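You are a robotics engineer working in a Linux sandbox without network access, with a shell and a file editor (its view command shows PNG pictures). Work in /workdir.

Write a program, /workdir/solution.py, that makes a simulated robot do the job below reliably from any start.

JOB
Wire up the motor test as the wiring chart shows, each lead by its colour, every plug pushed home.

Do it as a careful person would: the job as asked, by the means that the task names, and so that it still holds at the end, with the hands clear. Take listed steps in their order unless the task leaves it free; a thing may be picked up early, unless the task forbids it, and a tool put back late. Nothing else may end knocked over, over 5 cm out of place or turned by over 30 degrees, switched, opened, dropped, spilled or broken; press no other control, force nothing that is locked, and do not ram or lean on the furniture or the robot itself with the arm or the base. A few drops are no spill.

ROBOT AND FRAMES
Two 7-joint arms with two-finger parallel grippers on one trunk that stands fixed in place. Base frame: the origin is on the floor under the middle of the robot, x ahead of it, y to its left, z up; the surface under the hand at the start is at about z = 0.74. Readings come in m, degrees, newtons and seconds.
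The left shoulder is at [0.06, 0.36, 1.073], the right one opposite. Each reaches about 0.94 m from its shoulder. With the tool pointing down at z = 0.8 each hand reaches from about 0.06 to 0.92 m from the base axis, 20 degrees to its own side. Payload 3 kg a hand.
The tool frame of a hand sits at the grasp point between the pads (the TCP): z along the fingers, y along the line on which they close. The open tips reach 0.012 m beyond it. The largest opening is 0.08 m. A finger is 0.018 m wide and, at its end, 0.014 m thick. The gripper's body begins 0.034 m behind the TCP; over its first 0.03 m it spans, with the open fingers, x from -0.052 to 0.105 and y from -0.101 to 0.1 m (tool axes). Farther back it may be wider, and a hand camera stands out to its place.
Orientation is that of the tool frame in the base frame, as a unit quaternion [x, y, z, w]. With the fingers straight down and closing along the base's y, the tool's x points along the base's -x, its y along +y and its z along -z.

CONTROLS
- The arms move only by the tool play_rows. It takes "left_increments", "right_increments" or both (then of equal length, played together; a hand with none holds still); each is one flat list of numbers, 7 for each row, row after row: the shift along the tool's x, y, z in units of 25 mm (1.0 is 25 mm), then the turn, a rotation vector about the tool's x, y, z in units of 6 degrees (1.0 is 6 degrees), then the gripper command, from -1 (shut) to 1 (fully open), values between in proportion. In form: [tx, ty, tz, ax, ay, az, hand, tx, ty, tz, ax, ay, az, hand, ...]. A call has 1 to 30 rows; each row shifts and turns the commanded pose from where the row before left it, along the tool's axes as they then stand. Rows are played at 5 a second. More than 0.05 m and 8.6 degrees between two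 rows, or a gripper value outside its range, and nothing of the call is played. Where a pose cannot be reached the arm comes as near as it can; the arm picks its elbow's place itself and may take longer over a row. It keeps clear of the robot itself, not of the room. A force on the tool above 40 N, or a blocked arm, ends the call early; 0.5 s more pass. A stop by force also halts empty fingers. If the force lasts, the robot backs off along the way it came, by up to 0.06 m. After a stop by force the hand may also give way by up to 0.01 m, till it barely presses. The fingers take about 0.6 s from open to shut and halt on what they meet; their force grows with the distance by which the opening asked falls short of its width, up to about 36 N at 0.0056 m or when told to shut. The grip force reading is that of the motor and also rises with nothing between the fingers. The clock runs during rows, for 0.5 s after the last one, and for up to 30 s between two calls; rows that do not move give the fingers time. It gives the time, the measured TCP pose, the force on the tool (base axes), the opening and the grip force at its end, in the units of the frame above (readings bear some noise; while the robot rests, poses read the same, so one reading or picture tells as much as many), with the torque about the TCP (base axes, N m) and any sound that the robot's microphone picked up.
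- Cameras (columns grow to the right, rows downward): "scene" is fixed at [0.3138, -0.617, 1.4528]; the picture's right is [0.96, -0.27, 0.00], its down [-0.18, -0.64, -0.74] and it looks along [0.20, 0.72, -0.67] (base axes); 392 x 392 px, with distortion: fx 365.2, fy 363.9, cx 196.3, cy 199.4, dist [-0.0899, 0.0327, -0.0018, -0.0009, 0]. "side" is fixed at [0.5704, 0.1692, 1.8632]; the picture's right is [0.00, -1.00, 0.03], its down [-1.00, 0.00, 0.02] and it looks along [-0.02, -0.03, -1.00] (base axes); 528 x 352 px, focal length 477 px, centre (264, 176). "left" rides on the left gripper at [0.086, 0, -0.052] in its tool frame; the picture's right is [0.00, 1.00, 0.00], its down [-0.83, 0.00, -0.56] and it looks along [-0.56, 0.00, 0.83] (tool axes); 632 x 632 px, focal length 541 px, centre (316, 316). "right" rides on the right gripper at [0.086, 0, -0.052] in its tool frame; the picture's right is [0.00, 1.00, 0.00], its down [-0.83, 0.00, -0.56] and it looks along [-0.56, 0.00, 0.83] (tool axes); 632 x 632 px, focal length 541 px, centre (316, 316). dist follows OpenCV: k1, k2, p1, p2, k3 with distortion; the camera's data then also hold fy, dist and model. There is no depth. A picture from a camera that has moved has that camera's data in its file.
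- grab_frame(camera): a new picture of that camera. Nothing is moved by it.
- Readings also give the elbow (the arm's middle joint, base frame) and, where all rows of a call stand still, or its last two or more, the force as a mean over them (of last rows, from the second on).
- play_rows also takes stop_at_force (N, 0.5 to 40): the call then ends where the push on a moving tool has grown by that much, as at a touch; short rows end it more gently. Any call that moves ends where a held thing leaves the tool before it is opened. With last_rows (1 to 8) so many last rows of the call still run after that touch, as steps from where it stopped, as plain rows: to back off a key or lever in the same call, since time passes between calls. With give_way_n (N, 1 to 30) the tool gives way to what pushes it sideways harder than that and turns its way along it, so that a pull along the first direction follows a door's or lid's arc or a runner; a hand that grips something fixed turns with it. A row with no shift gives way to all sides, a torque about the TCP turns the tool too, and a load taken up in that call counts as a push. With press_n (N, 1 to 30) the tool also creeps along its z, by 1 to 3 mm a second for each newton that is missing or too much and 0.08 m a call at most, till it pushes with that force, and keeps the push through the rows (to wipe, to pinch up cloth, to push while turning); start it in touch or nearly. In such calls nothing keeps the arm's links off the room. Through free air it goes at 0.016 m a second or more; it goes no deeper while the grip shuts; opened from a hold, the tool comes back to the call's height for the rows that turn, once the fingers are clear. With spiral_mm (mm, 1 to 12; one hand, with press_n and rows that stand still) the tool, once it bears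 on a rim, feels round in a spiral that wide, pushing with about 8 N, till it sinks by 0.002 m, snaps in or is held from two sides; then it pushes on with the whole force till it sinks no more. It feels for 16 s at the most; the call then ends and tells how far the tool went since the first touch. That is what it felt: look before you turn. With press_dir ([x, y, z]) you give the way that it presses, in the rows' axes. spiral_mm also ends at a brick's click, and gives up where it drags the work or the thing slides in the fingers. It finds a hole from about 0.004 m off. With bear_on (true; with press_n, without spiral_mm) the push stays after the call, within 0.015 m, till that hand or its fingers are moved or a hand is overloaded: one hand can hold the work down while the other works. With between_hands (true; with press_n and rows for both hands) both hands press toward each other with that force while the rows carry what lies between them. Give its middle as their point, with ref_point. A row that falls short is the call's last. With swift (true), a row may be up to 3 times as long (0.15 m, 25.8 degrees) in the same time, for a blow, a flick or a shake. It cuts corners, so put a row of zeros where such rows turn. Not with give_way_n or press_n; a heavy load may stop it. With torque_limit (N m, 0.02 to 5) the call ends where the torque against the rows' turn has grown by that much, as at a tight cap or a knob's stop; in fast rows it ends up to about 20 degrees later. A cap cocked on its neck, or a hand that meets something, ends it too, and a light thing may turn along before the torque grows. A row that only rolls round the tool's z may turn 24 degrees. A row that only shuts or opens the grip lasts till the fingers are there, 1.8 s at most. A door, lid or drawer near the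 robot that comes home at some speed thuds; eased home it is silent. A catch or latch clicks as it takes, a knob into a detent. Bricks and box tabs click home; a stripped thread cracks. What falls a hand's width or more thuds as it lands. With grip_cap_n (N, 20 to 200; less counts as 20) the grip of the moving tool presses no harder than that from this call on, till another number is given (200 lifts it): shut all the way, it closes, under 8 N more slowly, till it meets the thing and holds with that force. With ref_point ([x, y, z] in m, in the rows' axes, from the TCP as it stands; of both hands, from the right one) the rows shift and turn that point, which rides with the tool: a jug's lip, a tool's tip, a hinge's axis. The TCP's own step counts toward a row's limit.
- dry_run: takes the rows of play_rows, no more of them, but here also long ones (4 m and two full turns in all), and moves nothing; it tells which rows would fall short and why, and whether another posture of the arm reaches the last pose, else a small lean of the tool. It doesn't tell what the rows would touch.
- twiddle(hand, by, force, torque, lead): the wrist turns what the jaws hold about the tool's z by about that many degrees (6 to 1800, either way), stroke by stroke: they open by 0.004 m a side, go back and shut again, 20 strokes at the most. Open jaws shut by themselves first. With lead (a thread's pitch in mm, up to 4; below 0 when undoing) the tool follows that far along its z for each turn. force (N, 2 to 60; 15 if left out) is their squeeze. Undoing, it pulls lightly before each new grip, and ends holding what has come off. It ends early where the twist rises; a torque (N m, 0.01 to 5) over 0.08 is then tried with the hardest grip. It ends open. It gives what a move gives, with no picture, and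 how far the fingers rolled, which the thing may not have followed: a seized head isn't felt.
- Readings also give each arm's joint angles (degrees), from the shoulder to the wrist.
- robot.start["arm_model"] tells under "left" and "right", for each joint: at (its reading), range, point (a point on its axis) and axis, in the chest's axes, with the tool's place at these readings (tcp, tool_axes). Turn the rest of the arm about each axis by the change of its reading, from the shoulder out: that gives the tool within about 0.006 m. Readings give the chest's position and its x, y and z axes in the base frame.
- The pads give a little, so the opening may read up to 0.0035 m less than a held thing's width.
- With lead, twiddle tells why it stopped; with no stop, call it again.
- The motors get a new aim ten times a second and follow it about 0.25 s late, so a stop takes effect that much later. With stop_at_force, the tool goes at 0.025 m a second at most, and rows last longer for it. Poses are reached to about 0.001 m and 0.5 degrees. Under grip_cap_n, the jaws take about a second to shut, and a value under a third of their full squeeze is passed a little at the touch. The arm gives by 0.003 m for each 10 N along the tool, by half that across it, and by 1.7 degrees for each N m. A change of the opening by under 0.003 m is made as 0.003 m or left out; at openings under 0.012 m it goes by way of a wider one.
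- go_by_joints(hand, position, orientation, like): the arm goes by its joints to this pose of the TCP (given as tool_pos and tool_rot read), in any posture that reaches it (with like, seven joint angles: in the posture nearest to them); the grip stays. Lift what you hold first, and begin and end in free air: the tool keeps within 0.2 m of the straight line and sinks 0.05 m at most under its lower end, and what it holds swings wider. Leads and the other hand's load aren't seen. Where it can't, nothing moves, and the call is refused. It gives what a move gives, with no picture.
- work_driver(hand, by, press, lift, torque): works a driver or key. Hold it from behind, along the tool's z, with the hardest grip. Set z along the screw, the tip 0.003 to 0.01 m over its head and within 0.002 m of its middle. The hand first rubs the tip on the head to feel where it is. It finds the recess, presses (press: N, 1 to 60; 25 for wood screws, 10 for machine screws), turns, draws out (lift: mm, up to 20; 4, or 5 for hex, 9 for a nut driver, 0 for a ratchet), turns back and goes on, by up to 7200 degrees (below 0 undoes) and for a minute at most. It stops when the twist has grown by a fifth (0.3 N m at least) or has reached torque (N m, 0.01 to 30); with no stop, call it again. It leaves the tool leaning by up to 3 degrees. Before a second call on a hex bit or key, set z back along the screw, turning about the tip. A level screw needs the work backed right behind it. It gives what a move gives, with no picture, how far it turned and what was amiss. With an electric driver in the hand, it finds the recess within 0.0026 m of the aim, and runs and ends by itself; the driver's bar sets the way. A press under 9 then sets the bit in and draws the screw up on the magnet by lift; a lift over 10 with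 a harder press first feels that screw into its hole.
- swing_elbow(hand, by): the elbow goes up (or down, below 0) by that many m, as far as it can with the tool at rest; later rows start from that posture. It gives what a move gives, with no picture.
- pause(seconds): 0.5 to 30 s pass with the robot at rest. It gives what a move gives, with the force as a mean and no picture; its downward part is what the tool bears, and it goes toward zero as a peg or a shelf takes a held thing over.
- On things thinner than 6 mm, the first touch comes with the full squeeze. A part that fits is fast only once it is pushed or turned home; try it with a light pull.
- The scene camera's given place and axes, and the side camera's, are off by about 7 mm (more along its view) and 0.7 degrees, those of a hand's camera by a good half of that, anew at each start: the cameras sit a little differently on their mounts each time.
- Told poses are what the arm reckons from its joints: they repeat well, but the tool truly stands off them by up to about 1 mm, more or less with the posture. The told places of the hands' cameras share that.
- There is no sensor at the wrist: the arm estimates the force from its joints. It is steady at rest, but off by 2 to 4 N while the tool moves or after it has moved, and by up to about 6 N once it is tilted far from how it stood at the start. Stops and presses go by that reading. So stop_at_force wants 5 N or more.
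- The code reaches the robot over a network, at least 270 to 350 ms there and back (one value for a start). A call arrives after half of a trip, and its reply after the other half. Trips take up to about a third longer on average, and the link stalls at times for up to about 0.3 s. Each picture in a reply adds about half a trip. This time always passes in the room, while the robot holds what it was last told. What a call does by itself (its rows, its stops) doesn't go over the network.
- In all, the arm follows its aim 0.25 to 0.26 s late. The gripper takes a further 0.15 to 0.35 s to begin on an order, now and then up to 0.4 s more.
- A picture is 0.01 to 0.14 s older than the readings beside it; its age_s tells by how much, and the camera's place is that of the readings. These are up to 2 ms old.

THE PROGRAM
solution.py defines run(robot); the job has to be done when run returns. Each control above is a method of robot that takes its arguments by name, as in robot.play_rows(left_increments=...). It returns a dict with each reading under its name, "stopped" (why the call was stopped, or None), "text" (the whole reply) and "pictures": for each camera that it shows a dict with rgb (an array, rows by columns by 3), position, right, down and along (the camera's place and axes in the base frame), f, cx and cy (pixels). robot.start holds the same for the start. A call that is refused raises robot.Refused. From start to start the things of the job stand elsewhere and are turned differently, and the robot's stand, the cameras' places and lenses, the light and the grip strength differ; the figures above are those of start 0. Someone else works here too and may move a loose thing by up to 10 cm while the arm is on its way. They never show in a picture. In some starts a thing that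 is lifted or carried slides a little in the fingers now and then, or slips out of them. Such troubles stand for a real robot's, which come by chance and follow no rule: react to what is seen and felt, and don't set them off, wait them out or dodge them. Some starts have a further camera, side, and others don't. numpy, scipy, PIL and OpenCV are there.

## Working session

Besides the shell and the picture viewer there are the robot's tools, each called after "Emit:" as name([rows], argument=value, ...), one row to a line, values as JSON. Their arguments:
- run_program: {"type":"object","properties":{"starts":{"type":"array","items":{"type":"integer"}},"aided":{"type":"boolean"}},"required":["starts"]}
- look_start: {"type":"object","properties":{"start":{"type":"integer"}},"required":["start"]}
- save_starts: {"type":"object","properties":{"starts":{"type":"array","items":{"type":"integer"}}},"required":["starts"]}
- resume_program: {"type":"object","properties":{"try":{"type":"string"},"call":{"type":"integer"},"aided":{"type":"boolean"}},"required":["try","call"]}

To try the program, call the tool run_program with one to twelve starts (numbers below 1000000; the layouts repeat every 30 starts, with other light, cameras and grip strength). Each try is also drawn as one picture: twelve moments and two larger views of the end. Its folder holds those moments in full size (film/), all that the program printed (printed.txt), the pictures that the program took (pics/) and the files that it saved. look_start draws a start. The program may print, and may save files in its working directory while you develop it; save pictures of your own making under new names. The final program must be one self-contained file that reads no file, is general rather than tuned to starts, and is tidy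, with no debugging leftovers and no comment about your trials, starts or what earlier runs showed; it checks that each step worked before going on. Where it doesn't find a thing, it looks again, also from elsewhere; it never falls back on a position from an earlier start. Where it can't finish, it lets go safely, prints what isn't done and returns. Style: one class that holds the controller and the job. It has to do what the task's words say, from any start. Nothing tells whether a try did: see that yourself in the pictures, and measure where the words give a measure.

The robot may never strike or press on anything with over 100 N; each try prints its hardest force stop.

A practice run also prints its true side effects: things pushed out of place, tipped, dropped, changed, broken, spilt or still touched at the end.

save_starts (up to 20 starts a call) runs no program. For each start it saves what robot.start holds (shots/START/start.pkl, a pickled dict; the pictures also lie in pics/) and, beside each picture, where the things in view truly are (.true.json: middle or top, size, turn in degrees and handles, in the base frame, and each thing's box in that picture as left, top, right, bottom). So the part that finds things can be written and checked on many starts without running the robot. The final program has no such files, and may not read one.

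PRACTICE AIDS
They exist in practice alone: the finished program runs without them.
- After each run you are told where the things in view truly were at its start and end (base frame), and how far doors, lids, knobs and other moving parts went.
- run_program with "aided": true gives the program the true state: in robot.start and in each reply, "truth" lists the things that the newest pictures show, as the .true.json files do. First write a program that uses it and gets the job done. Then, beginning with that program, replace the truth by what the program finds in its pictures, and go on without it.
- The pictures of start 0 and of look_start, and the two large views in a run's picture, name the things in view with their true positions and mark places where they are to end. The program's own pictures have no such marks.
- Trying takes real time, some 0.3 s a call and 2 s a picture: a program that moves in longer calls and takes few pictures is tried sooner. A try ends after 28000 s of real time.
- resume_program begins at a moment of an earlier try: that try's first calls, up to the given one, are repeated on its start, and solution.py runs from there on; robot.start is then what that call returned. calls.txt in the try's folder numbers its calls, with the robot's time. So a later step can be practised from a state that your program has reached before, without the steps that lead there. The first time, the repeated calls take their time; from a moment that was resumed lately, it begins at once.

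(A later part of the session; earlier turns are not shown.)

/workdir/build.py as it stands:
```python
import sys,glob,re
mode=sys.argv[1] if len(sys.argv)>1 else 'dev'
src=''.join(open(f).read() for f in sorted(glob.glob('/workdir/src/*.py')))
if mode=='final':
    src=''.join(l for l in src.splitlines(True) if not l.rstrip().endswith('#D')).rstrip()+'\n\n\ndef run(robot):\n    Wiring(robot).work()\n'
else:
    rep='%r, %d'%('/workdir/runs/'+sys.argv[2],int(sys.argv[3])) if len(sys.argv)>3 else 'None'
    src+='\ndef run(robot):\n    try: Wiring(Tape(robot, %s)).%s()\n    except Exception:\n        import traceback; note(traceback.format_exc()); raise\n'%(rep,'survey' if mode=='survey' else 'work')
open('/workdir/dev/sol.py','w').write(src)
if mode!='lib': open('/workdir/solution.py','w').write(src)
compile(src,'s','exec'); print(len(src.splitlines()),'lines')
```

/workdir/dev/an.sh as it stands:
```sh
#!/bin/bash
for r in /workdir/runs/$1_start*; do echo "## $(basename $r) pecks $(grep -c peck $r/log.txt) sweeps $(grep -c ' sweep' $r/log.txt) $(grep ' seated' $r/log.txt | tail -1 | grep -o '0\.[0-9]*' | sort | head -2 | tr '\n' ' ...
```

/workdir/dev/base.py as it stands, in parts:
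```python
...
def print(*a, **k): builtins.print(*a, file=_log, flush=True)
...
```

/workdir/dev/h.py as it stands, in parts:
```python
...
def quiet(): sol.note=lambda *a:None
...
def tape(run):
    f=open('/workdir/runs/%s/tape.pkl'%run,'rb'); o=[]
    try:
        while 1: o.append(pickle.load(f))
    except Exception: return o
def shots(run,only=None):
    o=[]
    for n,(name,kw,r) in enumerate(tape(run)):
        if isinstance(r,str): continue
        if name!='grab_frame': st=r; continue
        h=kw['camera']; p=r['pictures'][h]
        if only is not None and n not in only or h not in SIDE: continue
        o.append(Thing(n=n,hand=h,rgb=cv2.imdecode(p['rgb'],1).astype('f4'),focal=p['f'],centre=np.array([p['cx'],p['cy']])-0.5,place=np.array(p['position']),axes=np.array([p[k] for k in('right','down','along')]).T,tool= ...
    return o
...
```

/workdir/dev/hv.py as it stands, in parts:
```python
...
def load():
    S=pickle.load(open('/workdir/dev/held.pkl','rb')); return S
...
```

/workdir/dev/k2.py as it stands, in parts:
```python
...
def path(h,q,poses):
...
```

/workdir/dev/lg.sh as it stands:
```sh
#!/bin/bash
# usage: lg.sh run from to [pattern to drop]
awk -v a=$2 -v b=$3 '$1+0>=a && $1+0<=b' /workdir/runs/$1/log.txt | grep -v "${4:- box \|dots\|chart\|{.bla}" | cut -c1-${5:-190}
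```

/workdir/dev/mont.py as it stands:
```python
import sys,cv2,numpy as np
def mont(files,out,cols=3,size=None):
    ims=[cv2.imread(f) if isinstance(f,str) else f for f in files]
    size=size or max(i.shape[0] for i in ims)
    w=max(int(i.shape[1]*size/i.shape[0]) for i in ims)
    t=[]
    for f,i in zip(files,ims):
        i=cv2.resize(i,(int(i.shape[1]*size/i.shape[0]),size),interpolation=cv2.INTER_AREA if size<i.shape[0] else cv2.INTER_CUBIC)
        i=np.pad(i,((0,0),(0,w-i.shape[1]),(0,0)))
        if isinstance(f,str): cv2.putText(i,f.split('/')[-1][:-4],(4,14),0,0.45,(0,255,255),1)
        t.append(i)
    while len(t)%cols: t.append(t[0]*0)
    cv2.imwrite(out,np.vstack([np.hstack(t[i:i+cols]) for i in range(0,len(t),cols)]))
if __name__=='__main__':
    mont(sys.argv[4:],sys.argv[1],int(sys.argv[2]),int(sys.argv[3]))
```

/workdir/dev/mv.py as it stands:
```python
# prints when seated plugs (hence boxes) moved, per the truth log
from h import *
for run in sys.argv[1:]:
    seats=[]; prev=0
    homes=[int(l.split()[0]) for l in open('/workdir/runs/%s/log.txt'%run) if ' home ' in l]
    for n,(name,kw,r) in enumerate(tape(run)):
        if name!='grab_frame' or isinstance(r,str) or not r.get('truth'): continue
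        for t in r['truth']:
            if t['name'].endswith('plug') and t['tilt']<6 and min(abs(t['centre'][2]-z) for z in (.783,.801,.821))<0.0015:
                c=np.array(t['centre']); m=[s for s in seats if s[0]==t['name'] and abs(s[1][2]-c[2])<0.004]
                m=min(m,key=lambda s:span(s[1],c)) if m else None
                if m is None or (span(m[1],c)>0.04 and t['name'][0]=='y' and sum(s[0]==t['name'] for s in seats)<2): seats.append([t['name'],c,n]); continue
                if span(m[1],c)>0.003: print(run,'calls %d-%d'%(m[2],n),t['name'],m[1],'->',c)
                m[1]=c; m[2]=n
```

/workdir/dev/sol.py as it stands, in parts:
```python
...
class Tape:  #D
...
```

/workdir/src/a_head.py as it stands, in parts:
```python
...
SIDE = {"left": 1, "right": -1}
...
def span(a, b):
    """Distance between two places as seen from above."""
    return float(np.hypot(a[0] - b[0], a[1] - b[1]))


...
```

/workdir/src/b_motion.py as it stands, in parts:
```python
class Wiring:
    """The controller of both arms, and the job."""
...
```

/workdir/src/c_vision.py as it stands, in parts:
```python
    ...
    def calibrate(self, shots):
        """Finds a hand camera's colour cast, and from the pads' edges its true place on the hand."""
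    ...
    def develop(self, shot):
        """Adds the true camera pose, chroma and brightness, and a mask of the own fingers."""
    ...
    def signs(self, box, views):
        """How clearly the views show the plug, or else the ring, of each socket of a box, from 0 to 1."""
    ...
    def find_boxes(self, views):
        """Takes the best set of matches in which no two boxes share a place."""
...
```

```bash
cd /workdir; python3 build.py dev; cd dev; cat > t35.py <<'E'
from h import *
import glob,time
runs=[os.path.basename(r) for r in sorted(glob.glob('/workdir/runs/02[24]_start*')+glob.glob('/workdir/runs/018_start*')+glob.glob('/workdir/runs/017_start*'))]
seen=set()
for run in runs[::-1]:
    k=run.split('_')[1]
    if k in seen: continue
    seen.add(k)
    quiet()
    out=[]
    try:
        w=Wiring(Tape(None,'/workdir/runs/'+run,12))
        sh=[]
        f=open('/workdir/runs/%s/tape.pkl'%run,'rb')
        truth=None
        while len(sh)<6:
            name,kw,r=pickle.load(f)
            if isinstance(r,str): continue
            if name=='start': truth=r.get('truth')
            if name!='grab_frame': st=r; continue
            h=kw['camera']; p=r['pictures'][h]
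            sh.append(Thing(hand=h,rgb=cv2.imdecode(p['rgb'],1).astype('f4'),focal=p['f'],centre=np.array([p['cx'],p['cy']])-0.5,place=np.array(p['position']),axes=np.array([p[k] for k in('right','down','along')]).T,tool=np.array(st[h+'_tool_pos']),tool_axes=Rotation.from_quat(st[h+'_tool_rot']).as_matrix(),width=st[h+'_opening']))
        w.cameras={hand:w.calibrate([s for s in sh if s.hand==hand]) for hand in SIDE}
        V=[w.develop(s) for s in sh]
        sol.note=lambda *a: out.append(a[1:])
        t=time.time(); ok=w.find_boxes(V)
        print(run,ok,'%.0fs'%(time.time()-t),' '.join('%s %s|%s'%(o[0][:3],'%.2f'%o[1][0][2],'%.2f'%max([s for p,y,s in o[1][1:]]+[0])) for o in out), 'minsign %.2f'%min(w.signs(b,V).min() for b in w.boxes.values()), 'chosen best' if all(span(w.boxes[o[0]].place,max(o[1],key=lambda q:q[2])[0])<0.003 for o in out) else 'NOT BEST',flush=True)
    except Exception as e: print(run,'ERR',repr(e))
E
timeout 570 python3 t35.py
```

```text
1587 lines
024_start8 True 8s sup 0.76|0.00 swi 1.30|0.73 amm 1.23|0.87 vol 1.15|0.66 sta 1.14|0.54 minsign 0.54 chosen best
024_start3 True 8s sup 0.89|0.00 swi 1.28|0.54 amm 1.23|0.90 vol 1.22|0.58 sta 0.97|0.49 minsign 0.56 chosen best
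024_start17 True 8s sup 0.89|0.00 swi 1.31|0.65 amm 1.18|0.86 vol 1.17|0.57 sta 1.14|0.51 minsign 0.31 chosen best
024_start16 True 8s sup 0.90|0.00 swi 1.30|0.74 amm 1.29|0.97 vol 1.19|0.54 sta 1.15|0.51 minsign 0.75 chosen best
024_start15 True 8s sup 0.84|0.00 swi 1.22|0.62 amm 1.24|0.85 vol 1.20|0.60 sta 0.89|0.37 minsign 0.52 chosen best
024_start14 True 8s sup 0.89|0.00 swi 1.32|0.61 amm 1.22|0.86 vol 1.17|0.59 sta 1.05|0.45 minsign 0.36 chosen best
024_start13 True 8s sup 0.83|0.00 swi 1.28|0.83 amm 1.18|0.81 vol 1.12|0.59 sta 1.01|0.52 minsign 0.31 chosen best
024_start12 True 7s sup 0.88|0.00 swi 1.34|0.78 amm 1.19|0.89 vol 1.13|0.61 sta 0.98|0.47 minsign 0.43 chosen best
022_start9 True 7s sup 0.93|0.00 swi 1.31|0.80 amm 1.26|0.88 vol 1.25|0.62 sta 1.10|0.54 minsign 0.64 chosen best
022_start6 True 8s sup 0.86|0.00 swi 1.32|0.60 amm 1.29|0.85 vol 1.22|0.59 sta 1.19|0.51 minsign 0.74 chosen best
022_start5 True 7s sup 0.84|0.01 swi 1.22|0.56 amm 1.18|0.80 vol 1.19|0.62 sta 1.07|0.54 minsign 0.35 chosen best
022_start4 True 7s sup 0.80|0.00 swi 1.32|0.71 amm 1.22|0.82 vol 1.22|0.64 sta 0.87|0.51 minsign 0.53 chosen best
022_start2 True 8s sup 0.85|0.00 swi 1.28|0.75 amm 1.22|0.77 vol 1.18|0.65 sta 0.87|0.47 minsign 0.53 chosen best
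022_start11 True 7s sup 0.93|-0.00 swi 1.32|0.78 amm 1.23|0.89 vol 1.22|0.60 sta 1.03|0.48 minsign 0.58 chosen best
022_start10 True 8s sup 0.85|0.05 swi 1.32|0.78 amm 1.25|0.91 vol 1.22|0.60 sta 0.97|0.51 minsign 0.63 chosen best
018_start7 True 8s sup 0.89|0.00 swi 1.29|0.57 amm 1.17|0.81 vol 1.13|0.59 sta 0.95|0.41 minsign 0.30 chosen best
018_start1 True 8s sup 0.89|0.00 swi 1.34|0.57 amm 1.23|0.81 vol 1.17|0.61 sta 1.03|0.43 minsign 0.45 chosen best
018_start0 True 8s sup 0.88|0.00 swi 1.34|0.52 amm 1.24|0.88 vol 1.24|0.58 sta 0.87|0.35 minsign 0.61 chosen best
```

Emit:
run_program(starts=[14,17,18,19,20,21,22,23], aided=true)

```text
start 14: the program ran to its end; ended at 926 s after 447 calls; force stops 0; side effects: none; picture: runs/025_start14/film.png
truly, at the start (base frame, m): red lead middle [0.741, 0.33, 0.742]; red plug middle [0.608, 0.324, 0.746], turned -79.0 degrees; red plug middle [0.615, 0.284, 0.746], turned -79.0 degrees; yellow lead middle [0.777, -0.487, 0.742]; yellow plug middle [0.675, -0.4, 0.746], turned -122.0 degrees; yellow plug middle [0.653, -0.434, 0.746], turned -122.0 degrees; blue lead middle [0.552, 0.351, 0.742]; blue plug middle [0.444, 0.429, 0.746], turned -117.0 degrees; blue plug middle [0.425, 0.394, 0.746], turned -117.0 degrees; black lead middle [0.554, -0.225, 0.742]; black plug middle [0.426, -0.193, 0.746], turned -56.0 degrees; black plug middle [0.448, -0.227, 0.746], turned -56.0 degrees; green lead middle [0.731, 0.202, 0.742]; green plug middle [0.603, 0.242, 0.746], turned -98.0 degrees; green plug middle [0.597, 0.201, 0.746], turned -98.0 degrees; purple lead middle [0.584, -0.434, 0.742]
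truly, at the end (base frame, m): red lead middle [0.741, 0.33, 0.742]; red plug middle [0.608, 0.324, 0.746], turned -79.0 degrees; red plug middle [0.615, 0.284, 0.746], turned -79.0 degrees; yellow lead middle [0.777, -0.487, 0.742]; yellow plug middle [0.675, -0.4, 0.746], turned -122.0 degrees; yellow plug middle [0.653, -0.434, 0.746], turned -122.0 degrees; blue lead middle [0.552, 0.351, 0.742]; blue plug middle [0.444, 0.429, 0.746], turned -117.0 degrees; blue plug middle [0.425, 0.394, 0.746], turned -117.0 degrees; black lead middle [0.571, 0.099, 0.794]; black plug middle [0.528, 0.195, 0.746], turned -37.0 degrees; black plug middle [0.593, 0.145, 0.783], turned 108.0 degrees; green lead middle [0.467, -0.094, 0.786]; green plug middle [0.525, -0.042, 0.783], turned -75.0 degrees; purple lead middle [0.521, 0.015, 0.805]; purple plug middle [0.532, 0.147, 0.783], turned -134.0 degrees
Not done: no black plug in supply NEG; no red plug in supply POS; no red plug in switch IN; no yellow plug in switch OUT; no yellow plug in ammeter POS; no blue plug in ammeter NEG; no blue plug in stand B.

start 17: the program ran to its end; ended at 1080 s after 505 calls; force stops 0; side effects: none; picture: runs/025_start17/film.png
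truly, at the start (base frame, m): red lead middle [0.543, 0.415, 0.742]; red plug middle [0.417, 0.462, 0.746], turned -102.0 degrees; red plug middle [0.409, 0.422, 0.746], turned -102.0 degrees; yellow lead middle [0.53, -0.323, 0.742]; yellow plug middle [0.418, -0.249, 0.746], turned -115.0 degrees; yellow plug middle [0.401, -0.285, 0.746], turned -115.0 degrees; blue lead middle [0.459, 0.382, 0.746]; blue plug middle [0.375, 0.372, 0.746], turned -125.0 degrees; blue plug middle [0.352, 0.339, 0.746], turned -125.0 degrees; black lead middle [0.467, -0.138, 0.743]; black plug middle [0.352, -0.081, 0.746], turned -59.0 degrees; black plug middle [0.373, -0.115, 0.746], turned -59.0 degrees; green lead middle [0.604, 0.347, 0.742]; green plug middle [0.473, 0.375, 0.746], turned -93.0 degrees; green plug middle [0.47, 0.335, 0.746], turned -93.0 degrees; purple lead middle [0.564, -0.257, 0.742]
truly, at the end (base frame, m): red lead middle [0.583, 0.155, 0.819]; red plug middle [0.665, 0.1, 0.801], turned 154.0 degrees; red plug middle [0.619, 0.185, 0.821], turned 94.0 degrees; yellow lead middle [0.654, -0.018, 0.8]; yellow plug middle [0.635, -0.085, 0.801], turned 94.0 degrees; yellow plug middle [0.667, 0.052, 0.801], turned 133.0 degrees; blue lead middle [0.604, 0.016, 0.793]; blue plug middle [0.635, -0.029, 0.801], turned -136.0 degrees; blue plug middle [0.521, 0.047, 0.783], turned -117.0 degrees; black lead middle [0.595, 0.22, 0.82]; black plug middle [0.619, 0.255, 0.821], turned 87.0 degrees; black plug middle [0.528, 0.237, 0.783], turned -4.0 degrees; green lead middle [0.465, -0.016, 0.799]; green plug middle [0.439, -0.084, 0.801], turned 95.0 degrees; green plug middle [0.461, 0.049, 0.783], turned 118.0 degrees; purple lead middle [0.439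, 0.087, 0.808]
All plugs are home as the chart shows.

start 18: the program ran to its end; ended at 1036 s after 464 calls; force stops 0; side effects: none; picture: runs/025_start18/film.png
truly, at the start (base frame, m): red lead middle [0.551, 0.368, 0.742]; red plug middle [0.43, 0.311, 0.746], turned -56.0 degrees; red plug middle [0.452, 0.278, 0.746], turned -56.0 degrees; yellow lead middle [0.609, -0.359, 0.742]; yellow plug middle [0.472, -0.358, 0.746], turned -68.0 degrees; yellow plug middle [0.487, -0.395, 0.746], turned -68.0 degrees; blue lead middle [0.593, 0.464, 0.742]; blue plug middle [0.456, 0.459, 0.746], turned -69.0 degrees; blue plug middle [0.471, 0.421, 0.746], turned -69.0 degrees; black lead middle [0.569, -0.288, 0.742]; black plug middle [0.453, -0.22, 0.746], turned -112.0 degrees; black plug middle [0.438, -0.257, 0.746], turned -112.0 degrees; green lead middle [0.571, 0.159, 0.742]; green plug middle [0.449, 0.216, 0.746], turned -106.0 degrees; green plug middle [0.438, 0.177, 0.746], turned -106.0 degrees; purple lead middle [0.698, -0.298, 0.743]
truly, at the end (base frame, m): red lead middle [0.615, 0.061, 0.821]; red plug middle [0.695, 0.044, 0.801], turned -60.0 degrees; red plug middle [0.685, 0.12, 0.821], turned 101.0 degrees; yellow lead middle [0.626, -0.036, 0.811]; yellow plug middle [0.671, -0.134, 0.801], turned 95.0 degrees; yellow plug middle [0.695, -0.004, 0.801], turned -92.0 degrees; blue lead middle [0.582, -0.081, 0.806]; blue plug middle [0.67, -0.078, 0.801], turned 44.0 degrees; blue plug middle [0.581, -0.002, 0.783], turned 163.0 degrees; black lead middle [0.586, 0.202, 0.799]; black plug middle [0.682, 0.19, 0.821], turned 30.0 degrees; black plug middle [0.618, 0.185, 0.783], turned 114.0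 degrees; green lead middle [0.451, -0.048, 0.791]; green plug middle [0.522, 0.01, 0.783], turned -119.0 degrees; green plug middle [0.477, -0.137, 0.801], turned -130.0 degrees; purple lead middle [0.497, 0.043, 0.786]
All plugs are home as the chart shows.

start 19: the program ran to its end; ended at 958 s after 442 calls; force stops 0; side effects: none; picture: runs/025_start19/film.png
truly, at the start (base frame, m): red lead middle [0.571, 0.439, 0.742]; red plug middle [0.443, 0.397, 0.746], turned -63.0 degrees; red plug middle [0.461, 0.361, 0.746], turned -63.0 degrees; yellow lead middle [0.622, -0.304, 0.742]; yellow plug middle [0.488, -0.287, 0.746], turned -89.0 degrees; yellow plug middle [0.489, -0.327, 0.746], turned -89.0 degrees; blue lead middle [0.575, 0.56, 0.742]; blue plug middle [0.443, 0.541, 0.746], turned -73.0 degrees; blue plug middle [0.454, 0.502, 0.746], turned -73.0 degrees; black lead middle [0.757, -0.112, 0.742]; black plug middle [0.622, -0.094, 0.746], turned -82.0 degrees; black plug middle [0.628, -0.134, 0.746], turned -82.0 degrees; green lead middle [0.741, 0.411, 0.742]; green plug middle [0.607, 0.415, 0.746], turned -83.0 degrees; green plug middle [0.612, 0.375, 0.746], turned -83.0 degrees; purple lead middle [0.642, -0.164, 0.742]
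truly, at the end (base frame, m): red lead middle [0.618, 0.171, 0.813]; red plug middle [0.684, 0.154, 0.801], turned 83.0 degrees; red plug middle [0.684, 0.236, 0.821], turned 98.0 degrees; yellow lead middle [0.631, 0.055, 0.812]; yellow plug middle [0.701, -0.024, 0.801], turned 83.0 degrees; yellow plug middle [0.687, 0.106, 0.801], turned -171.0 degrees; blue lead middle [0.676, 0.124, 0.819]; blue plug middle [0.7, 0.032, 0.801], turned -100.0 degrees; blue plug middle [0.583, 0.104, 0.783], turned -15.0 degrees; black lead middle [0.589, 0.313, 0.811]; black plug middle [0.599, 0.293, 0.783], turned 117.0 degrees; black plug middle [0.684, 0.306, 0.821], turned -78.0 degrees; green lead middle [0.51, 0.058, 0.799]; green plug middle [0.483, -0.024, 0.801], turned 52.0 degrees; green plug middle [0.523, 0.109, 0.783], turned 113.0 degrees; purple lead middle [0.488, 0.164, 0.802]
All plugs are home as the chart shows.

start 20: the program ran to its end; ended at 1026 s after 478 calls; force stops 0; side effects: none; picture: runs/025_start20/film.png
truly, at the start (base frame, m): red lead middle [0.699, 0.45, 0.742]; red plug middle [0.569, 0.481, 0.746], turned -95.0 degrees; red plug middle [0.565, 0.441, 0.746], turned -95.0 degrees; yellow lead middle [0.635, -0.182, 0.742]; yellow plug middle [0.498, -0.181, 0.746], turned -65.0 degrees; yellow plug middle [0.515, -0.217, 0.746], turned -65.0 degrees; blue lead middle [0.598, 0.39, 0.742]; blue plug middle [0.468, 0.422, 0.746], turned -95.0 degrees; blue plug middle [0.464, 0.382, 0.746], turned -95.0 degrees; black lead middle [0.751, -0.129, 0.743]; black plug middle [0.622, -0.091, 0.746], turned -98.0 degrees; black plug middle [0.617, -0.131, 0.746], turned -98.0 degrees; green lead middle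 [0.803, 0.397, 0.742]; green plug middle [0.672, 0.424, 0.746], turned -96.0 degrees; green plug middle [0.67, 0.384, 0.746], turned -93.0 degrees; purple lead middle [0.625, -0.128, 0.742]
truly, at the end (base frame, m): red lead middle [0.789, 0.217, 0.81]; red plug middle [0.754, 0.146, 0.801], turned -23.0 degrees; red plug middle [0.734, 0.239, 0.826], turned 96.0 degrees; yellow lead middle [0.673, 0.005, 0.821]; yellow plug middle [0.753, 0.098, 0.801], turned 101.0 degrees; yellow plug middle [0.74, -0.031, 0.801], turned 154.0 degrees; blue lead middle [0.665, 0.052, 0.8]; blue plug middle [0.739, 0.025, 0.801], turned 82.0 degrees; blue plug middle [0.649, 0.107, 0.783], turned 170.0 degrees; black lead middle [0.645, 0.332, 0.79]; black plug middle [0.74, 0.309, 0.821], turned 14.0 degrees; black plug middle [0.652, 0.297, 0.783], turned 106.0 degrees; green lead middle [0.514, 0.014, 0.784]; green plug middle [0.567, -0.035, 0.801], turned 66.0 degrees; green plug middle [0.589, 0.108, 0.783], turned 118.0 degrees; purple lead middle [0.574, 0.156, 0.803]
Not done: the plug in supply POS may not be home.

start 21: the program ran to its end; ended at 1026 s after 457 calls; force stops 0; side effects: none; picture: runs/025_start21/film.png
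truly, at the start (base frame, m): red lead middle [0.503, 0.193, 0.761]; red plug middle [0.422, 0.274, 0.746], turned -126.0 degrees; red plug middle [0.398, 0.242, 0.746], turned -126.0 degrees; yellow lead middle [0.677, -0.365, 0.742]; yellow plug middle [0.543, -0.356, 0.746], turned -85.0 degrees; yellow plug middle [0.547, -0.396, 0.746], turned -85.0 degrees; blue lead middle [0.646, 0.419, 0.742]; blue plug middle [0.513, 0.438, 0.746], turned -90.0 degrees; blue plug middle [0.513, 0.398, 0.746], turned -90.0 degrees; black lead middle [0.519, -0.168, 0.744]; black plug middle [0.402, -0.099, 0.746], turned -89.0 degrees; black plug middle [0.403, -0.139, 0.746], turned -89.0 degrees; green lead middle [0.702, 0.314, 0.742]; green plug middle [0.568, 0.326, 0.746], turned -87.0 degrees; green plug middle [0.57, 0.286, 0.746], turned -87.0 degrees; purple lead middle [0.53, -0.2, 0.742]
truly, at the end (base frame, m): red lead middle [0.643, 0.104, 0.827]; red plug middle [0.692, 0.043, 0.801], turned 119.0 degrees; red plug middle [0.685, 0.13, 0.821], turned 101.0 degrees; yellow lead middle [0.623, -0.086, 0.816]; yellow plug middle [0.688, -0.005, 0.801], turned -84.0 degrees; yellow plug middle [0.694, -0.133, 0.801], turned 102.0 degrees; blue lead middle [0.603, -0.04, 0.818]; blue plug middle [0.6, 0.019, 0.783], turned 180.0 degrees; blue plug middle [0.697, -0.077, 0.801], turned -63.0 degrees; black lead middle [0.568, 0.23, 0.801]; black plug middle [0.685, 0.2, 0.821], turned 83.0 degrees; black plug middle [0.585, 0.209, 0.783], turned 123.0 degrees; green lead middle [0.46, -0.047, 0.796]; green plug middle [0.507, -0.099, 0.801], turned -121.0 degrees; green plug middle [0.54, 0.015, 0.783], turned 122.0 degrees; purple lead middle [0.477,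 0.096, 0.801]
All plugs are home as the chart shows.

start 22: the program ran to its end; ended at 1306 s after 621 calls; force stops 0; side effects: mt motor tipped; picture: runs/025_start22/film.png
truly, at the start (base frame, m): red lead middle [0.553, 0.321, 0.742]; red plug middle [0.432, 0.379, 0.746], turned -107.0 degrees; red plug middle [0.42, 0.34, 0.746], turned -107.0 degrees; yellow lead middle [0.768, -0.337, 0.742]; yellow plug middle [0.644, -0.285, 0.746], turned -104.0 degrees; yellow plug middle [0.634, -0.324, 0.746], turned -104.0 degrees; blue lead middle [0.672, 0.52, 0.742]; blue plug middle [0.557, 0.59, 0.746], turned -113.0 degrees; blue plug middle [0.541, 0.553, 0.746], turned -113.0 degrees; black lead middle [0.75, -0.094, 0.743]; black plug middle [0.615, -0.1, 0.746], turned -78.0 degrees; black plug middle [0.624, -0.141, 0.746], turned -81.0 degrees; green lead middle [0.79, 0.438, 0.742]; green plug middle [0.658, 0.413, 0.746], turned -71.0 degrees; green plug middle [0.672, 0.375, 0.746], turned -71.0 degrees; purple lead middle [0.657, -0.14, 0.742]
truly, at the end (base frame, m): red lead middle [0.632, 0.204, 0.847]; red plug middle [0.704, 0.142, 0.801], turned -49.0 degrees; red plug middle [0.691, 0.236, 0.821], turned -42.0 degrees; yellow lead middle [0.716, 0.035, 0.805]; yellow plug middle [0.685, -0.036, 0.801], turned 100.0 degrees; yellow plug middle [0.7, 0.094, 0.801], turned 146.0 degrees; blue lead middle [0.612, 0.053, 0.784]; blue plug middle [0.685, 0.02, 0.801], turned 145.0 degrees; blue plug middle [0.62, 0.146, 0.76], turned 21.0 degrees; black lead middle [0.657, 0.301, 0.813]; black plug middle [0.587, 0.333, 0.76], turned 86.0 degrees; black plug middle [0.695, 0.306, 0.821], turned -96.0 degrees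; green lead middle [0.569, 0.084, 0.825]; green plug middle [0.659, 0.153, 0.806], turned 78.0 degrees; green plug middle [0.477, -0.022, 0.801], turned -171.0 degrees; purple lead middle [0.588, 0.171, 0.829]
Not done: no blue plug in stand B; no green plug in stand D; no purple plug in stand C.

start 23: the program ran to its end; ended at 1084 s after 502 calls; force stops 0; side effects: none; picture: runs/025_start23/film.png
truly, at the start (base frame, m): red lead middle [0.751, 0.36, 0.742]; red plug middle [0.618, 0.379, 0.746], turned -90.0 degrees; red plug middle [0.619, 0.339, 0.746], turned -90.0 degrees; yellow lead middle [0.489, -0.222, 0.745]; yellow plug middle [0.353, -0.213, 0.746], turned -69.0 degrees; yellow plug middle [0.367, -0.25, 0.746], turned -69.0 degrees; blue lead middle [0.524, 0.31, 0.742]; blue plug middle [0.392, 0.331, 0.746], turned -90.0 degrees; blue plug middle [0.391, 0.291, 0.746], turned -90.0 degrees; black lead middle [0.514, -0.201, 0.744]; black plug middle [0.404, -0.123, 0.746], turned -107.0 degrees; black plug middle [0.393, -0.161, 0.746], turned -107.0 degrees; green lead middle [0.621, 0.242, 0.743]; green plug middle [0.504, 0.308, 0.746], turned -111.0 degrees; green plug middle [0.489, 0.27, 0.746], turned -111.0 degrees; purple lead middle [0.566, -0.242, 0.742]
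truly, at the end (base frame, m): red lead middle [0.619, 0.112, 0.814]; red plug middle [0.637, 0.155, 0.821], turned 95.0 degrees; red plug middle [0.648, 0.052, 0.801], turned -70.0 degrees; yellow lead middle [0.578, -0.026, 0.816]; yellow plug middle [0.625, -0.132, 0.801], turned 44.0 degrees; yellow plug middle [0.647, 0.004, 0.801], turned -119.0 degrees; blue lead middle [0.524, 0.0, 0.784]; blue plug middle [0.633, -0.076, 0.801], turned -98.0 degrees; blue plug middle [0.535, 0.011, 0.783], turned 155.0 degrees; black lead middle [0.595, 0.225, 0.815]; black plug middle [0.658, 0.222, 0.821], turned 99.0 degrees; black plug middle [0.542, 0.201, 0.783], turned 115.0 degrees; green lead middle [0.501, -0.044, 0.819]; green plug middle [0.476, -0.126, 0.801], turned -30.0 degrees; green plug middle [0.476, 0.013, 0.783], turned 100.0 degrees; purple lead middle [0.436, 0.046, 0.788]
All plugs are home as the chart shows.
```

```bash
cd /workdir; dev/an.sh 025 140
```

```text
## 025_start14 pecks 10 sweeps 0 0.91 0.96 
 17   39 outward 12 [0.6435 0.1925 0.74  ] [0.6141 0.2196 0.74  ] True
 21   51 SETBACK the green plug lay the wrong way in the fingers 
 47  110 outward 41 [0.4981 0.1335 0.74  ] [0.4681 0.1599 0.74  ] True
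185  406 press 26 False [0.5335 0.1482 0.7615] F [-8.6 -8.7 24.3] w 0.0113
191  415 press 30 True [0.536  0.1473 0.7591] F [ -8.2 -10.3  26.1] w 0.0116
192  417 rise 0.40 SPRANG None
197  424 press 30 False [0.534  0.148  0.7557] F [ -9.7 -12.4  29.5] w 0.0113
206  444 outward 48 [ 0.5323 -0.2034  0.74  ] [ 0.5156 -0.2398  0.74  ] True
229  498 press 26 False [0.5944 0.1458 0.7648] F [-8.  -7.  26.8] w 0.0113
235  507 press 30 True [0.5957 0.1466 0.7567] F [-9.  -8.7 29.2] w 0.0113
269  571 SETBACK no black plug could be found and taken 
298  632 SETBACK no black plug could be found and taken 
374  778 SETBACK no black plug could be found and taken 
403  839 SETBACK no black plug could be found and taken 
425  884 SETBACK no black plug could be found and taken 
## 025_start17 pecks 32 sweeps 2 0.84 0.92 
160  361 outward 50 [ 0.4376 -0.1116  0.74  ] [ 0.412  -0.1424  0.74  ] True
235  515 STOP stopped in row 5 (left hand): the force on the tool changed by as much as was asked; the commanded pose now lies on the row's 
263  571 SETBACK an arm did not get where it was sent 
408  883 press 26 False [0.6662 0.1005 0.7794] F [-9.9  7.9 26. ] w 0.011
414  892 press 30 True [0.6651 0.1002 0.7772] F [-11.7   5.3  30.1] w 0.011
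## 025_start18 pecks 25 sweeps 0 0.9 0.95 
 17   43 outward 59 [0.5933 0.1553 0.74  ] [0.5937 0.1953 0.74  ] True
 21   55 SETBACK the green plug lay the wrong way in the fingers 
407  919 press 26 False [ 0.6739 -0.1343  0.782 ] F [-8.9 -3.6 26.2] w 0.0108
413  929 press 30 True [ 0.6737 -0.1337  0.7766] F [-10.3  -5.6  29.5] w 0.0112
## 025_start19 pecks 22 sweeps 0 0.9 0.92 
209  470 press 26 False [0.6843 0.3037 0.7994] F [-8.7  0.4 27. ] w 0.0112
215  479 press 30 False [0.6856 0.304  0.7952] F [-9.1  2.9 28.9] w 0.0112
221  488 press 30 True [0.6851 0.3037 0.79  ] F [-11.5   3.1  29.1] w 0.0112
## 025_start20 pecks 30 sweeps 0 0.95 0.96 
132  299 SWING REFUSED left [0.5923 0.2978 0.9678] [-113.543     0.       -0.0717] it found no way there; nothing moved
313  696 press 26 False [0.7353 0.2392 0.799 ] F [-8.1 -0.6 24.7] w 0.0114
319  706 press 30 False [0.7382 0.2396 0.796 ] F [-8.1  1.8 29.6] w 0.0114
325  715 press 30 False [0.7376 0.2391 0.7939] F [-10.6   2.2  29.9] w 0.0114
331  724 press 30 False [0.737  0.2399 0.7921] F [-11.    0.3  29.5] w 0.0114
332  726 home supply POS False [ 1.9 -0.4 18.9] tip_error 2.5
370  806 press 26 False [0.7564 0.1462 0.7794] F [-8.1  1.  25.3] w 0.0114
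376  815 press 30 True [0.7581 0.1456 0.7727] F [-6.6  3.  28.3] w 0.0114
450  978 press 26 False [ 0.7414 -0.0297  0.7808] F [-10.   -4.8  24.9] w 0.011
456  987 press 30 False [ 0.7432 -0.0301  0.7796] F [-12.3  -7.3  28.6] w 0.0114
462  996 press 30 True [ 0.7426 -0.0301  0.775 ] F [-10.4  -7.6  29.8] w 0.0114
## 025_start21 pecks 24 sweeps 0 0.93 0.95 
 87  204 outward 88 [ 0.5912 -0.1552  0.74  ] [ 0.6095 -0.1908  0.74  ] True
164  383 outward 53 [ 0.5117 -0.1287  0.74  ] [ 0.4773 -0.1492  0.74  ] True
308  700 outward 65 [0.5438 0.2229 0.74  ] [0.526  0.2587 0.74  ] True
## 025_start22 pecks 27 sweeps 2 0.91 0.95 
 16   39 STOP stopped in row 8 (left hand): the force on the tool changed by as much as was asked; the commanded pose now lies on the row's 
 17   40 STOP stopped in row 3 (left hand): the force on the tool changed by as much as was asked; the commanded pose now lies on the row's 
 17   40 SETBACK the fingers did not close on the green plug alone 
 22   52 STOP stopped in row 8 (left hand): the force on the tool changed by as much as was asked; the commanded pose now lies on the row's 
166  374 outward 50 [ 0.7678 -0.0652  0.74  ] [ 0.7924 -0.0967  0.74  ] False
196  438 press 26 False [0.6104 0.2985 0.7621] F [-4.1  2.4 25.2] w 0.0112
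202  447 press 30 True [0.6108 0.299  0.7537] F [-4.7  3.8 24.6] w 0.0112
320  693 outward 72 [0.5569 0.3339 0.74  ] [0.5436 0.3716 0.74  ] True
325  707 SETBACK the red plug lay the wrong way in the fingers 
440  960 press 26 False [ 0.6869 -0.0347  0.7808] F [-7.5 -2.6 25.8] w 0.0112
446  969 press 30 True [ 0.6887 -0.0351  0.7724] F [-10.9  -2.8  28.5] w 0.0114
522 1119 SETBACK no green plug could be found and taken 
555 1184 SETBACK no green plug could be found and taken 
576 1226 SETBACK no green plug could be found and taken 
597 1264 SETBACK no green plug could be found and taken 
## 025_start23 pecks 25 sweeps 3 0.91 0.92 
 17   42 outward 76 [0.6246 0.2395 0.74  ] [0.6031 0.2733 0.74  ] True
121  271 STOP stopped in row 5 (right hand): the force on the tool changed by as much as was asked; the commanded pose now lies on the row's
125  278 STOP stopped in row 5 (right hand): the force on the tool changed by as much as was asked; the commanded pose now lies on the row's
148  324 STOP stopped in row 8 (right hand): the force on the tool changed by as much as was asked; the commanded pose now lies on the row's
173  375 press 26 False [0.4844 0.1999 0.7634] F [-3.4 -7.8 25.8] w 0.011
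179  384 press 30 True [0.4844 0.1998 0.7595] F [ -5.3 -10.6  29.7] w 0.0113
188  408 STOP stopped in row 7 (left hand): the force on the tool changed by as much as was asked; the commanded pose now lies on the row's 
189  409 STOP stopped in row 2 (left hand): the force on the tool changed by as much as was asked; the commanded pose now lies on the row's 
189  409 SETBACK the fingers did not close on the black plug alone 
192  417 grasp black left [ 0.394 -0.169  0.755] [-40.   6.   0.] RUNUP 0.04 cost 9.0 score 0.75 [ 0.3946 -0.1683  0.7459] 140 TRUE [([0.41,
195  424 STOP stopped in row 8 (left hand): the force on the tool changed by as much as was asked; the commanded pose now lies on the row's 
197  428 outward 23 [ 0.4516 -0.1477  0.74  ] [ 0.4209 -0.1734  0.74  ] True
417  909 outward 49 [ 0.5013 -0.1354  0.74  ] [ 0.4907 -0.174   0.74  ] True
```

View /workdir/runs/025_start22/film.png

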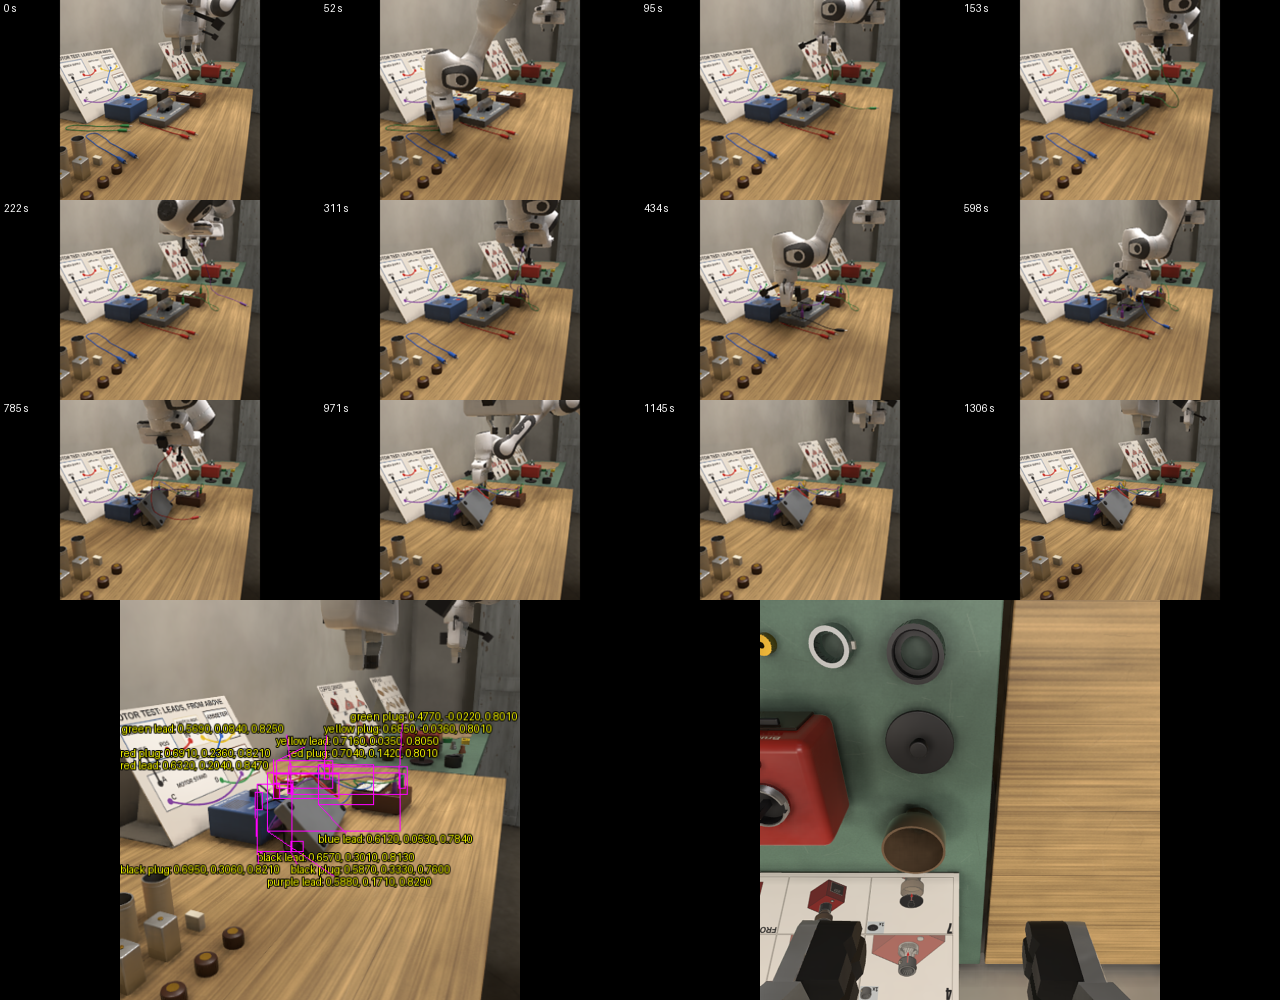

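```bash
cd /workdir; dev/lg.sh 025_start22 308 350 '' 210; cd dev; python3 mv.py 025_start22 025_start14 025_start18 025_start21 025_start23 025_start17 2>&1 | cut -c1-220 | head -50; cat pk.py
```

```text
308  670    move left [0.6844 0.0208 0.8281] [-180.    0.    0.] err [ 0.4 -0.1  0.1] F [ 1.4 -0.9  0.4] w 0.011 q [  26   46    3   87   -3   47 -150]
309  671 peck (0, 0) start [ 0.4 -0.2  3.1] end [-0.   0.2 -3.6] depth 3.6 F [-1.7  1.1  7.8]
310  672 peck (0, 0) start [ 0.4 -0.2  3.1] end [ 0.3 -0.  -6.8] depth 6.8 F [-0.6  0.9  4.7]
311  675 press 26 True [0.6857 0.0201 0.7778] F [-6.1  4.4 25.4] w 0.011
312  676 rise 0.10  None
312  676 home ammeter NEG True [ 1.  -0.1 13.5] tip_error 1.3
313  678    fingers left 0.024 0.0242 0.1
314  680    move left [0.6844 0.0204 0.99  ] [-180.   -0.    0.] err [-0.1  0.9 -0.4] F [ 0.8 -0.7  2.6] w 0.0242 q [  24   33    6   84   -4   63 -149]
314  680 ===== red ['supply POS', 'switch IN']
315  685    swing left [0.4366 0.3779 0.97  ] [-17.   0.   0.] [-26 -23  25 157  13  45 -30] None
316  687    move left [0.4366 0.3779 0.8552] [-17.   0.   0.] err [-0.5 -0.9 -0.4] F [0.5 0.3 2. ] w 0.02 q [-30  -2  28 160   4  21 -23]
317  687 grasp red left [0.4241 0.3395 0.7551] [-18.   0.   0.]  0 cost 1.2 score 0.91 [0.4241 0.3395 0.7459] 162 TRUE [([0.432, 0.379, 0.746], -197.0, 90), ([0.42, 0.34, 0.746], -197.0, 90)]
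318  689    move left [0.4241 0.3395 0.7901] [-18.   0.   0.] err [0.5 1.  0. ] F [2.7 1.8 1. ] w 0.02 q [-21  12  18 160 -26   9   4]
319  692    move left [0.4241 0.3395 0.7551] [-18.   0.   0.] err [ 0.2  0.1 -0.2] F [ 1.  -0.6  3.4] w 0.02 q [-10  20   6 157 -34   4  11]
320  693    fingers left 0 0.0108 28.7
320  693 outward 72 [0.5569 0.3339 0.74  ] [0.5436 0.3716 0.74  ] True
321  697    move left [0.5436 0.3716 0.97  ] [-18.   0.   0.] err [-0.9 -0.3  0.2] F [ 0.4 -2.9 -9.2] w 0.0106 q [-30  -3  29 138   2  45 -21]
322  700    swing left [0.5427 0.3713 0.9702] [35.  0.  0.] [-10  -3   9 138   1  44  33] None
322  700 spot [0.6   0.46  0.746] cost 0.0 room 0.134 apart 0.063 anchor 0.242
323  704    move left [0.5508 0.4509 1.22  ] [20.  0.  0.] err [0.4 0.7 0.8] F [1.9 1.1 0.8] w 0.0106 q [-11 -11   1 109   0  82   9]
324  707    move left [0.55   0.2967 1.0294] [90.  0. 35.] err [ 0.7 -0.8 -0.8] F [-0.3 -1.2  1.8] w 0.0106 q [ -8  -4   5 132  41  61  63]
324  707    move right [0.55   0.0715 1.0875] [ 90.   0. -75.] err [-1.5  0.5 -0.6] F [-0.5 -0.4 -1.6] w 0.0264 q [  31   10    0  119   97   57 -127]
325  707 held score 2.08 sides 0.75 face 0.71 front [8.5 0.8 5.5] slant 171.4 TRUE [[10.8, -0.3, 15.7, -89.0, 143]]
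325  707 SETBACK the red plug lay the wrong way in the fingers 
325  707 spot [0.4   0.38  0.746] cost 0.1 room 0.137 apart 0.066 anchor 0.215
326  712    swing right [ 0.42 -0.48  1.1 ] [90.  0.  0.] [ -16  -31   -2  145   -1   66 -108] None
327  715    swing left [0.4  0.38 0.97] [22.  0.  0.] [-29 -31  28 163  20  47   4] None
328  716    move left [0.4   0.38  0.831] [22.  0.  0.] err [ 0.3 -0.6 -0. ] F [1.9 0.7 0.9] w 0.0106 q [-39  -1  36 166   2  14  18]
329  719    move left [0.4   0.38  0.793] [22.  0.  0.] err [0.1 0.8 0.7] F [2.6 1.4 3.5] w 0.0106 q [-32  10  21 164 -28   8  39]
330  721    fingers left 0.026 0.0255 0.1
331  722    move left [0.3999 0.381  0.87  ] [22.  0. -0.] err [ 0.2 -0.3 -0.6] F [2.  0.9 0.6] w 0.0255 q [-37 -12  38 166  18  24   6]
332  725    swing right [ 0.42 -0.48  1.1 ] [0. 0. 0.] [-19 -31   0 145   0  66 -18] None
333  727    move left [0.4003 0.3805 0.97  ] [22.  0. -0.] err [0.1 0.  0. ] F [ 0.4  0.4 -0.2] w 0.0255 q [-33 -32  32 162  23  48   1]
334  729    swing left [0.42 0.48 1.1 ] [0. 0. 0.] [-19 -31   0 145   0  66 -19] None
335  731    move left [0.5746 0.47   1.1541] [ 0.  0. 22.] err [-0.  -0.6  0. ] F [ 1.4 -0.5  0.5] w 0.0436 q [-16   8   6  93  -5 100 -10]
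335  731    move right [ 0.5746 -0.36    1.1541] [ 0.  0. 22.] err [0.4 0.  0.1] F [-1.7  1.9  0. ] w 0.0444 q [-11   6  12  96  -1 100   1]
338  734    move left [0.6346 0.24   1.1541] [ 0.  0. 22.] err [ 0.4 -0.9 -0.1] F [ 0.9  1.  -1.6] w 0.0436 q [ -1  22  14  75   0 106  14]
338  734    move right [ 0.6346 -0.1     1.1541] [ 0.  0. 22.] err [-0.8 -0.1 -1.8] F [-1.1  2.1  1. ] w 0.0444 q [  9  32  20  60   0 109  28]
341  738    move left [0.3542 0.2    1.1171] [0. 0. 3.] err [1.1 0.1 0.2] F [-0.2 -0.2  1. ] w 0.0436 q [  5 -41  19 147  14  76  15]
341  738    move right [ 0.3542 -0.14    1.1171] [0. 0. 3.] err [ 1.4 -1.   0.1] F [-0.8  0.5  0.2] w 0.0444 q [  9 -35  23 142  15  74  23]
343  738 ===== red ['supply POS', 'switch IN']
344  745    swing right [ 0.42 -0.48  1.1 ] [90.  0.  0.] [ -16  -31   -2  145   -1   66 -108] None
345  748    move left [0.3782 0.38   1.0511] [ 0.  0. 15.] err [-1.3  0.2  1. ] F [ 0.5 -0.4  1.6] w 0.0436 q [ -6 -31   3 150   0  76  -4]
347  754    swing left [0.4251 0.3908 0.97  ] [-146.    0.    0.] [  15  -24  -21  159  -12   45 -141] None
348  755    move left [0.4251 0.3908 0.8552] [-146.    0.    0.] err [-0.1  0.1 -0.4] F [0.4 0.5 2.6] w 0.0196 q [  20   -3  -25  162   -4   20 -148]
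349  755 grasp red left [0.4235 0.3899 0.755 ] [-146.    0.    0.]  0 cost 1.4 score 0.87 [0.4235 0.3899 0.7458] 34 TRUE [([0.591, 0.482, 0.746], 69.0, 90), ([0.426, 0.393, 0.746], -146.0, 90)]
350  758    move left [0.4235 0.3899 0.79  ] [-146.    0.    0.] err [ 0.7  0.2 -0.2] F [1.4 1.  1.3] w 0.0196 q [  15   12  -15  160   22    9 -166]
025_start21 calls 161-168 green plug [ 0.53  -0.131  0.801] -> [ 0.507 -0.099  0.801]
025_start23 calls 322-329 blue plug [0.543 0.01  0.783] -> [0.535 0.011 0.783]
025_start23 calls 322-329 green plug [0.483 0.01  0.783] -> [0.476 0.013 0.783]
from h import *
# usage: pk.py out cols size run:n,n run:n
out,cols,size=sys.argv[1],int(sys.argv[2]),int(sys.argv[3]); ims=[]
for a in sys.argv[4:]:
    run,ns=a.split(':'); 
    for s in shots(run,[int(x) for x in ns.split(',')]):
        im=cv2.resize(s.rgb.astype('u1')[...,::-1].copy(),(size,size),interpolation=cv2.INTER_AREA)
        cv2.putText(im,'%s %d %s'%(run,s.n,s.hand[0]),(5,16),0,0.5,(0,255,255),1); ims.append(im)
while len(ims)%cols: ims.append(ims[0]*0)
cv2.imwrite(out,np.vstack([np.hstack(ims[i:i+cols]) for i in range(0,len(ims),cols)]))
```

```bash
cd /workdir/dev; python3 pk.py ../v/a.png 2 632 025_start22:2,5,8,317; ls ../runs/025_start22/film | head -30
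```

```text
00_0s.png
01_52s.png
02_95s.png
03_153s.png
04_222s.png
05_311s.png
06_434s.png
07_598s.png
08_785s.png
09_971s.png
10_1145s.png
11_1306s.png
```

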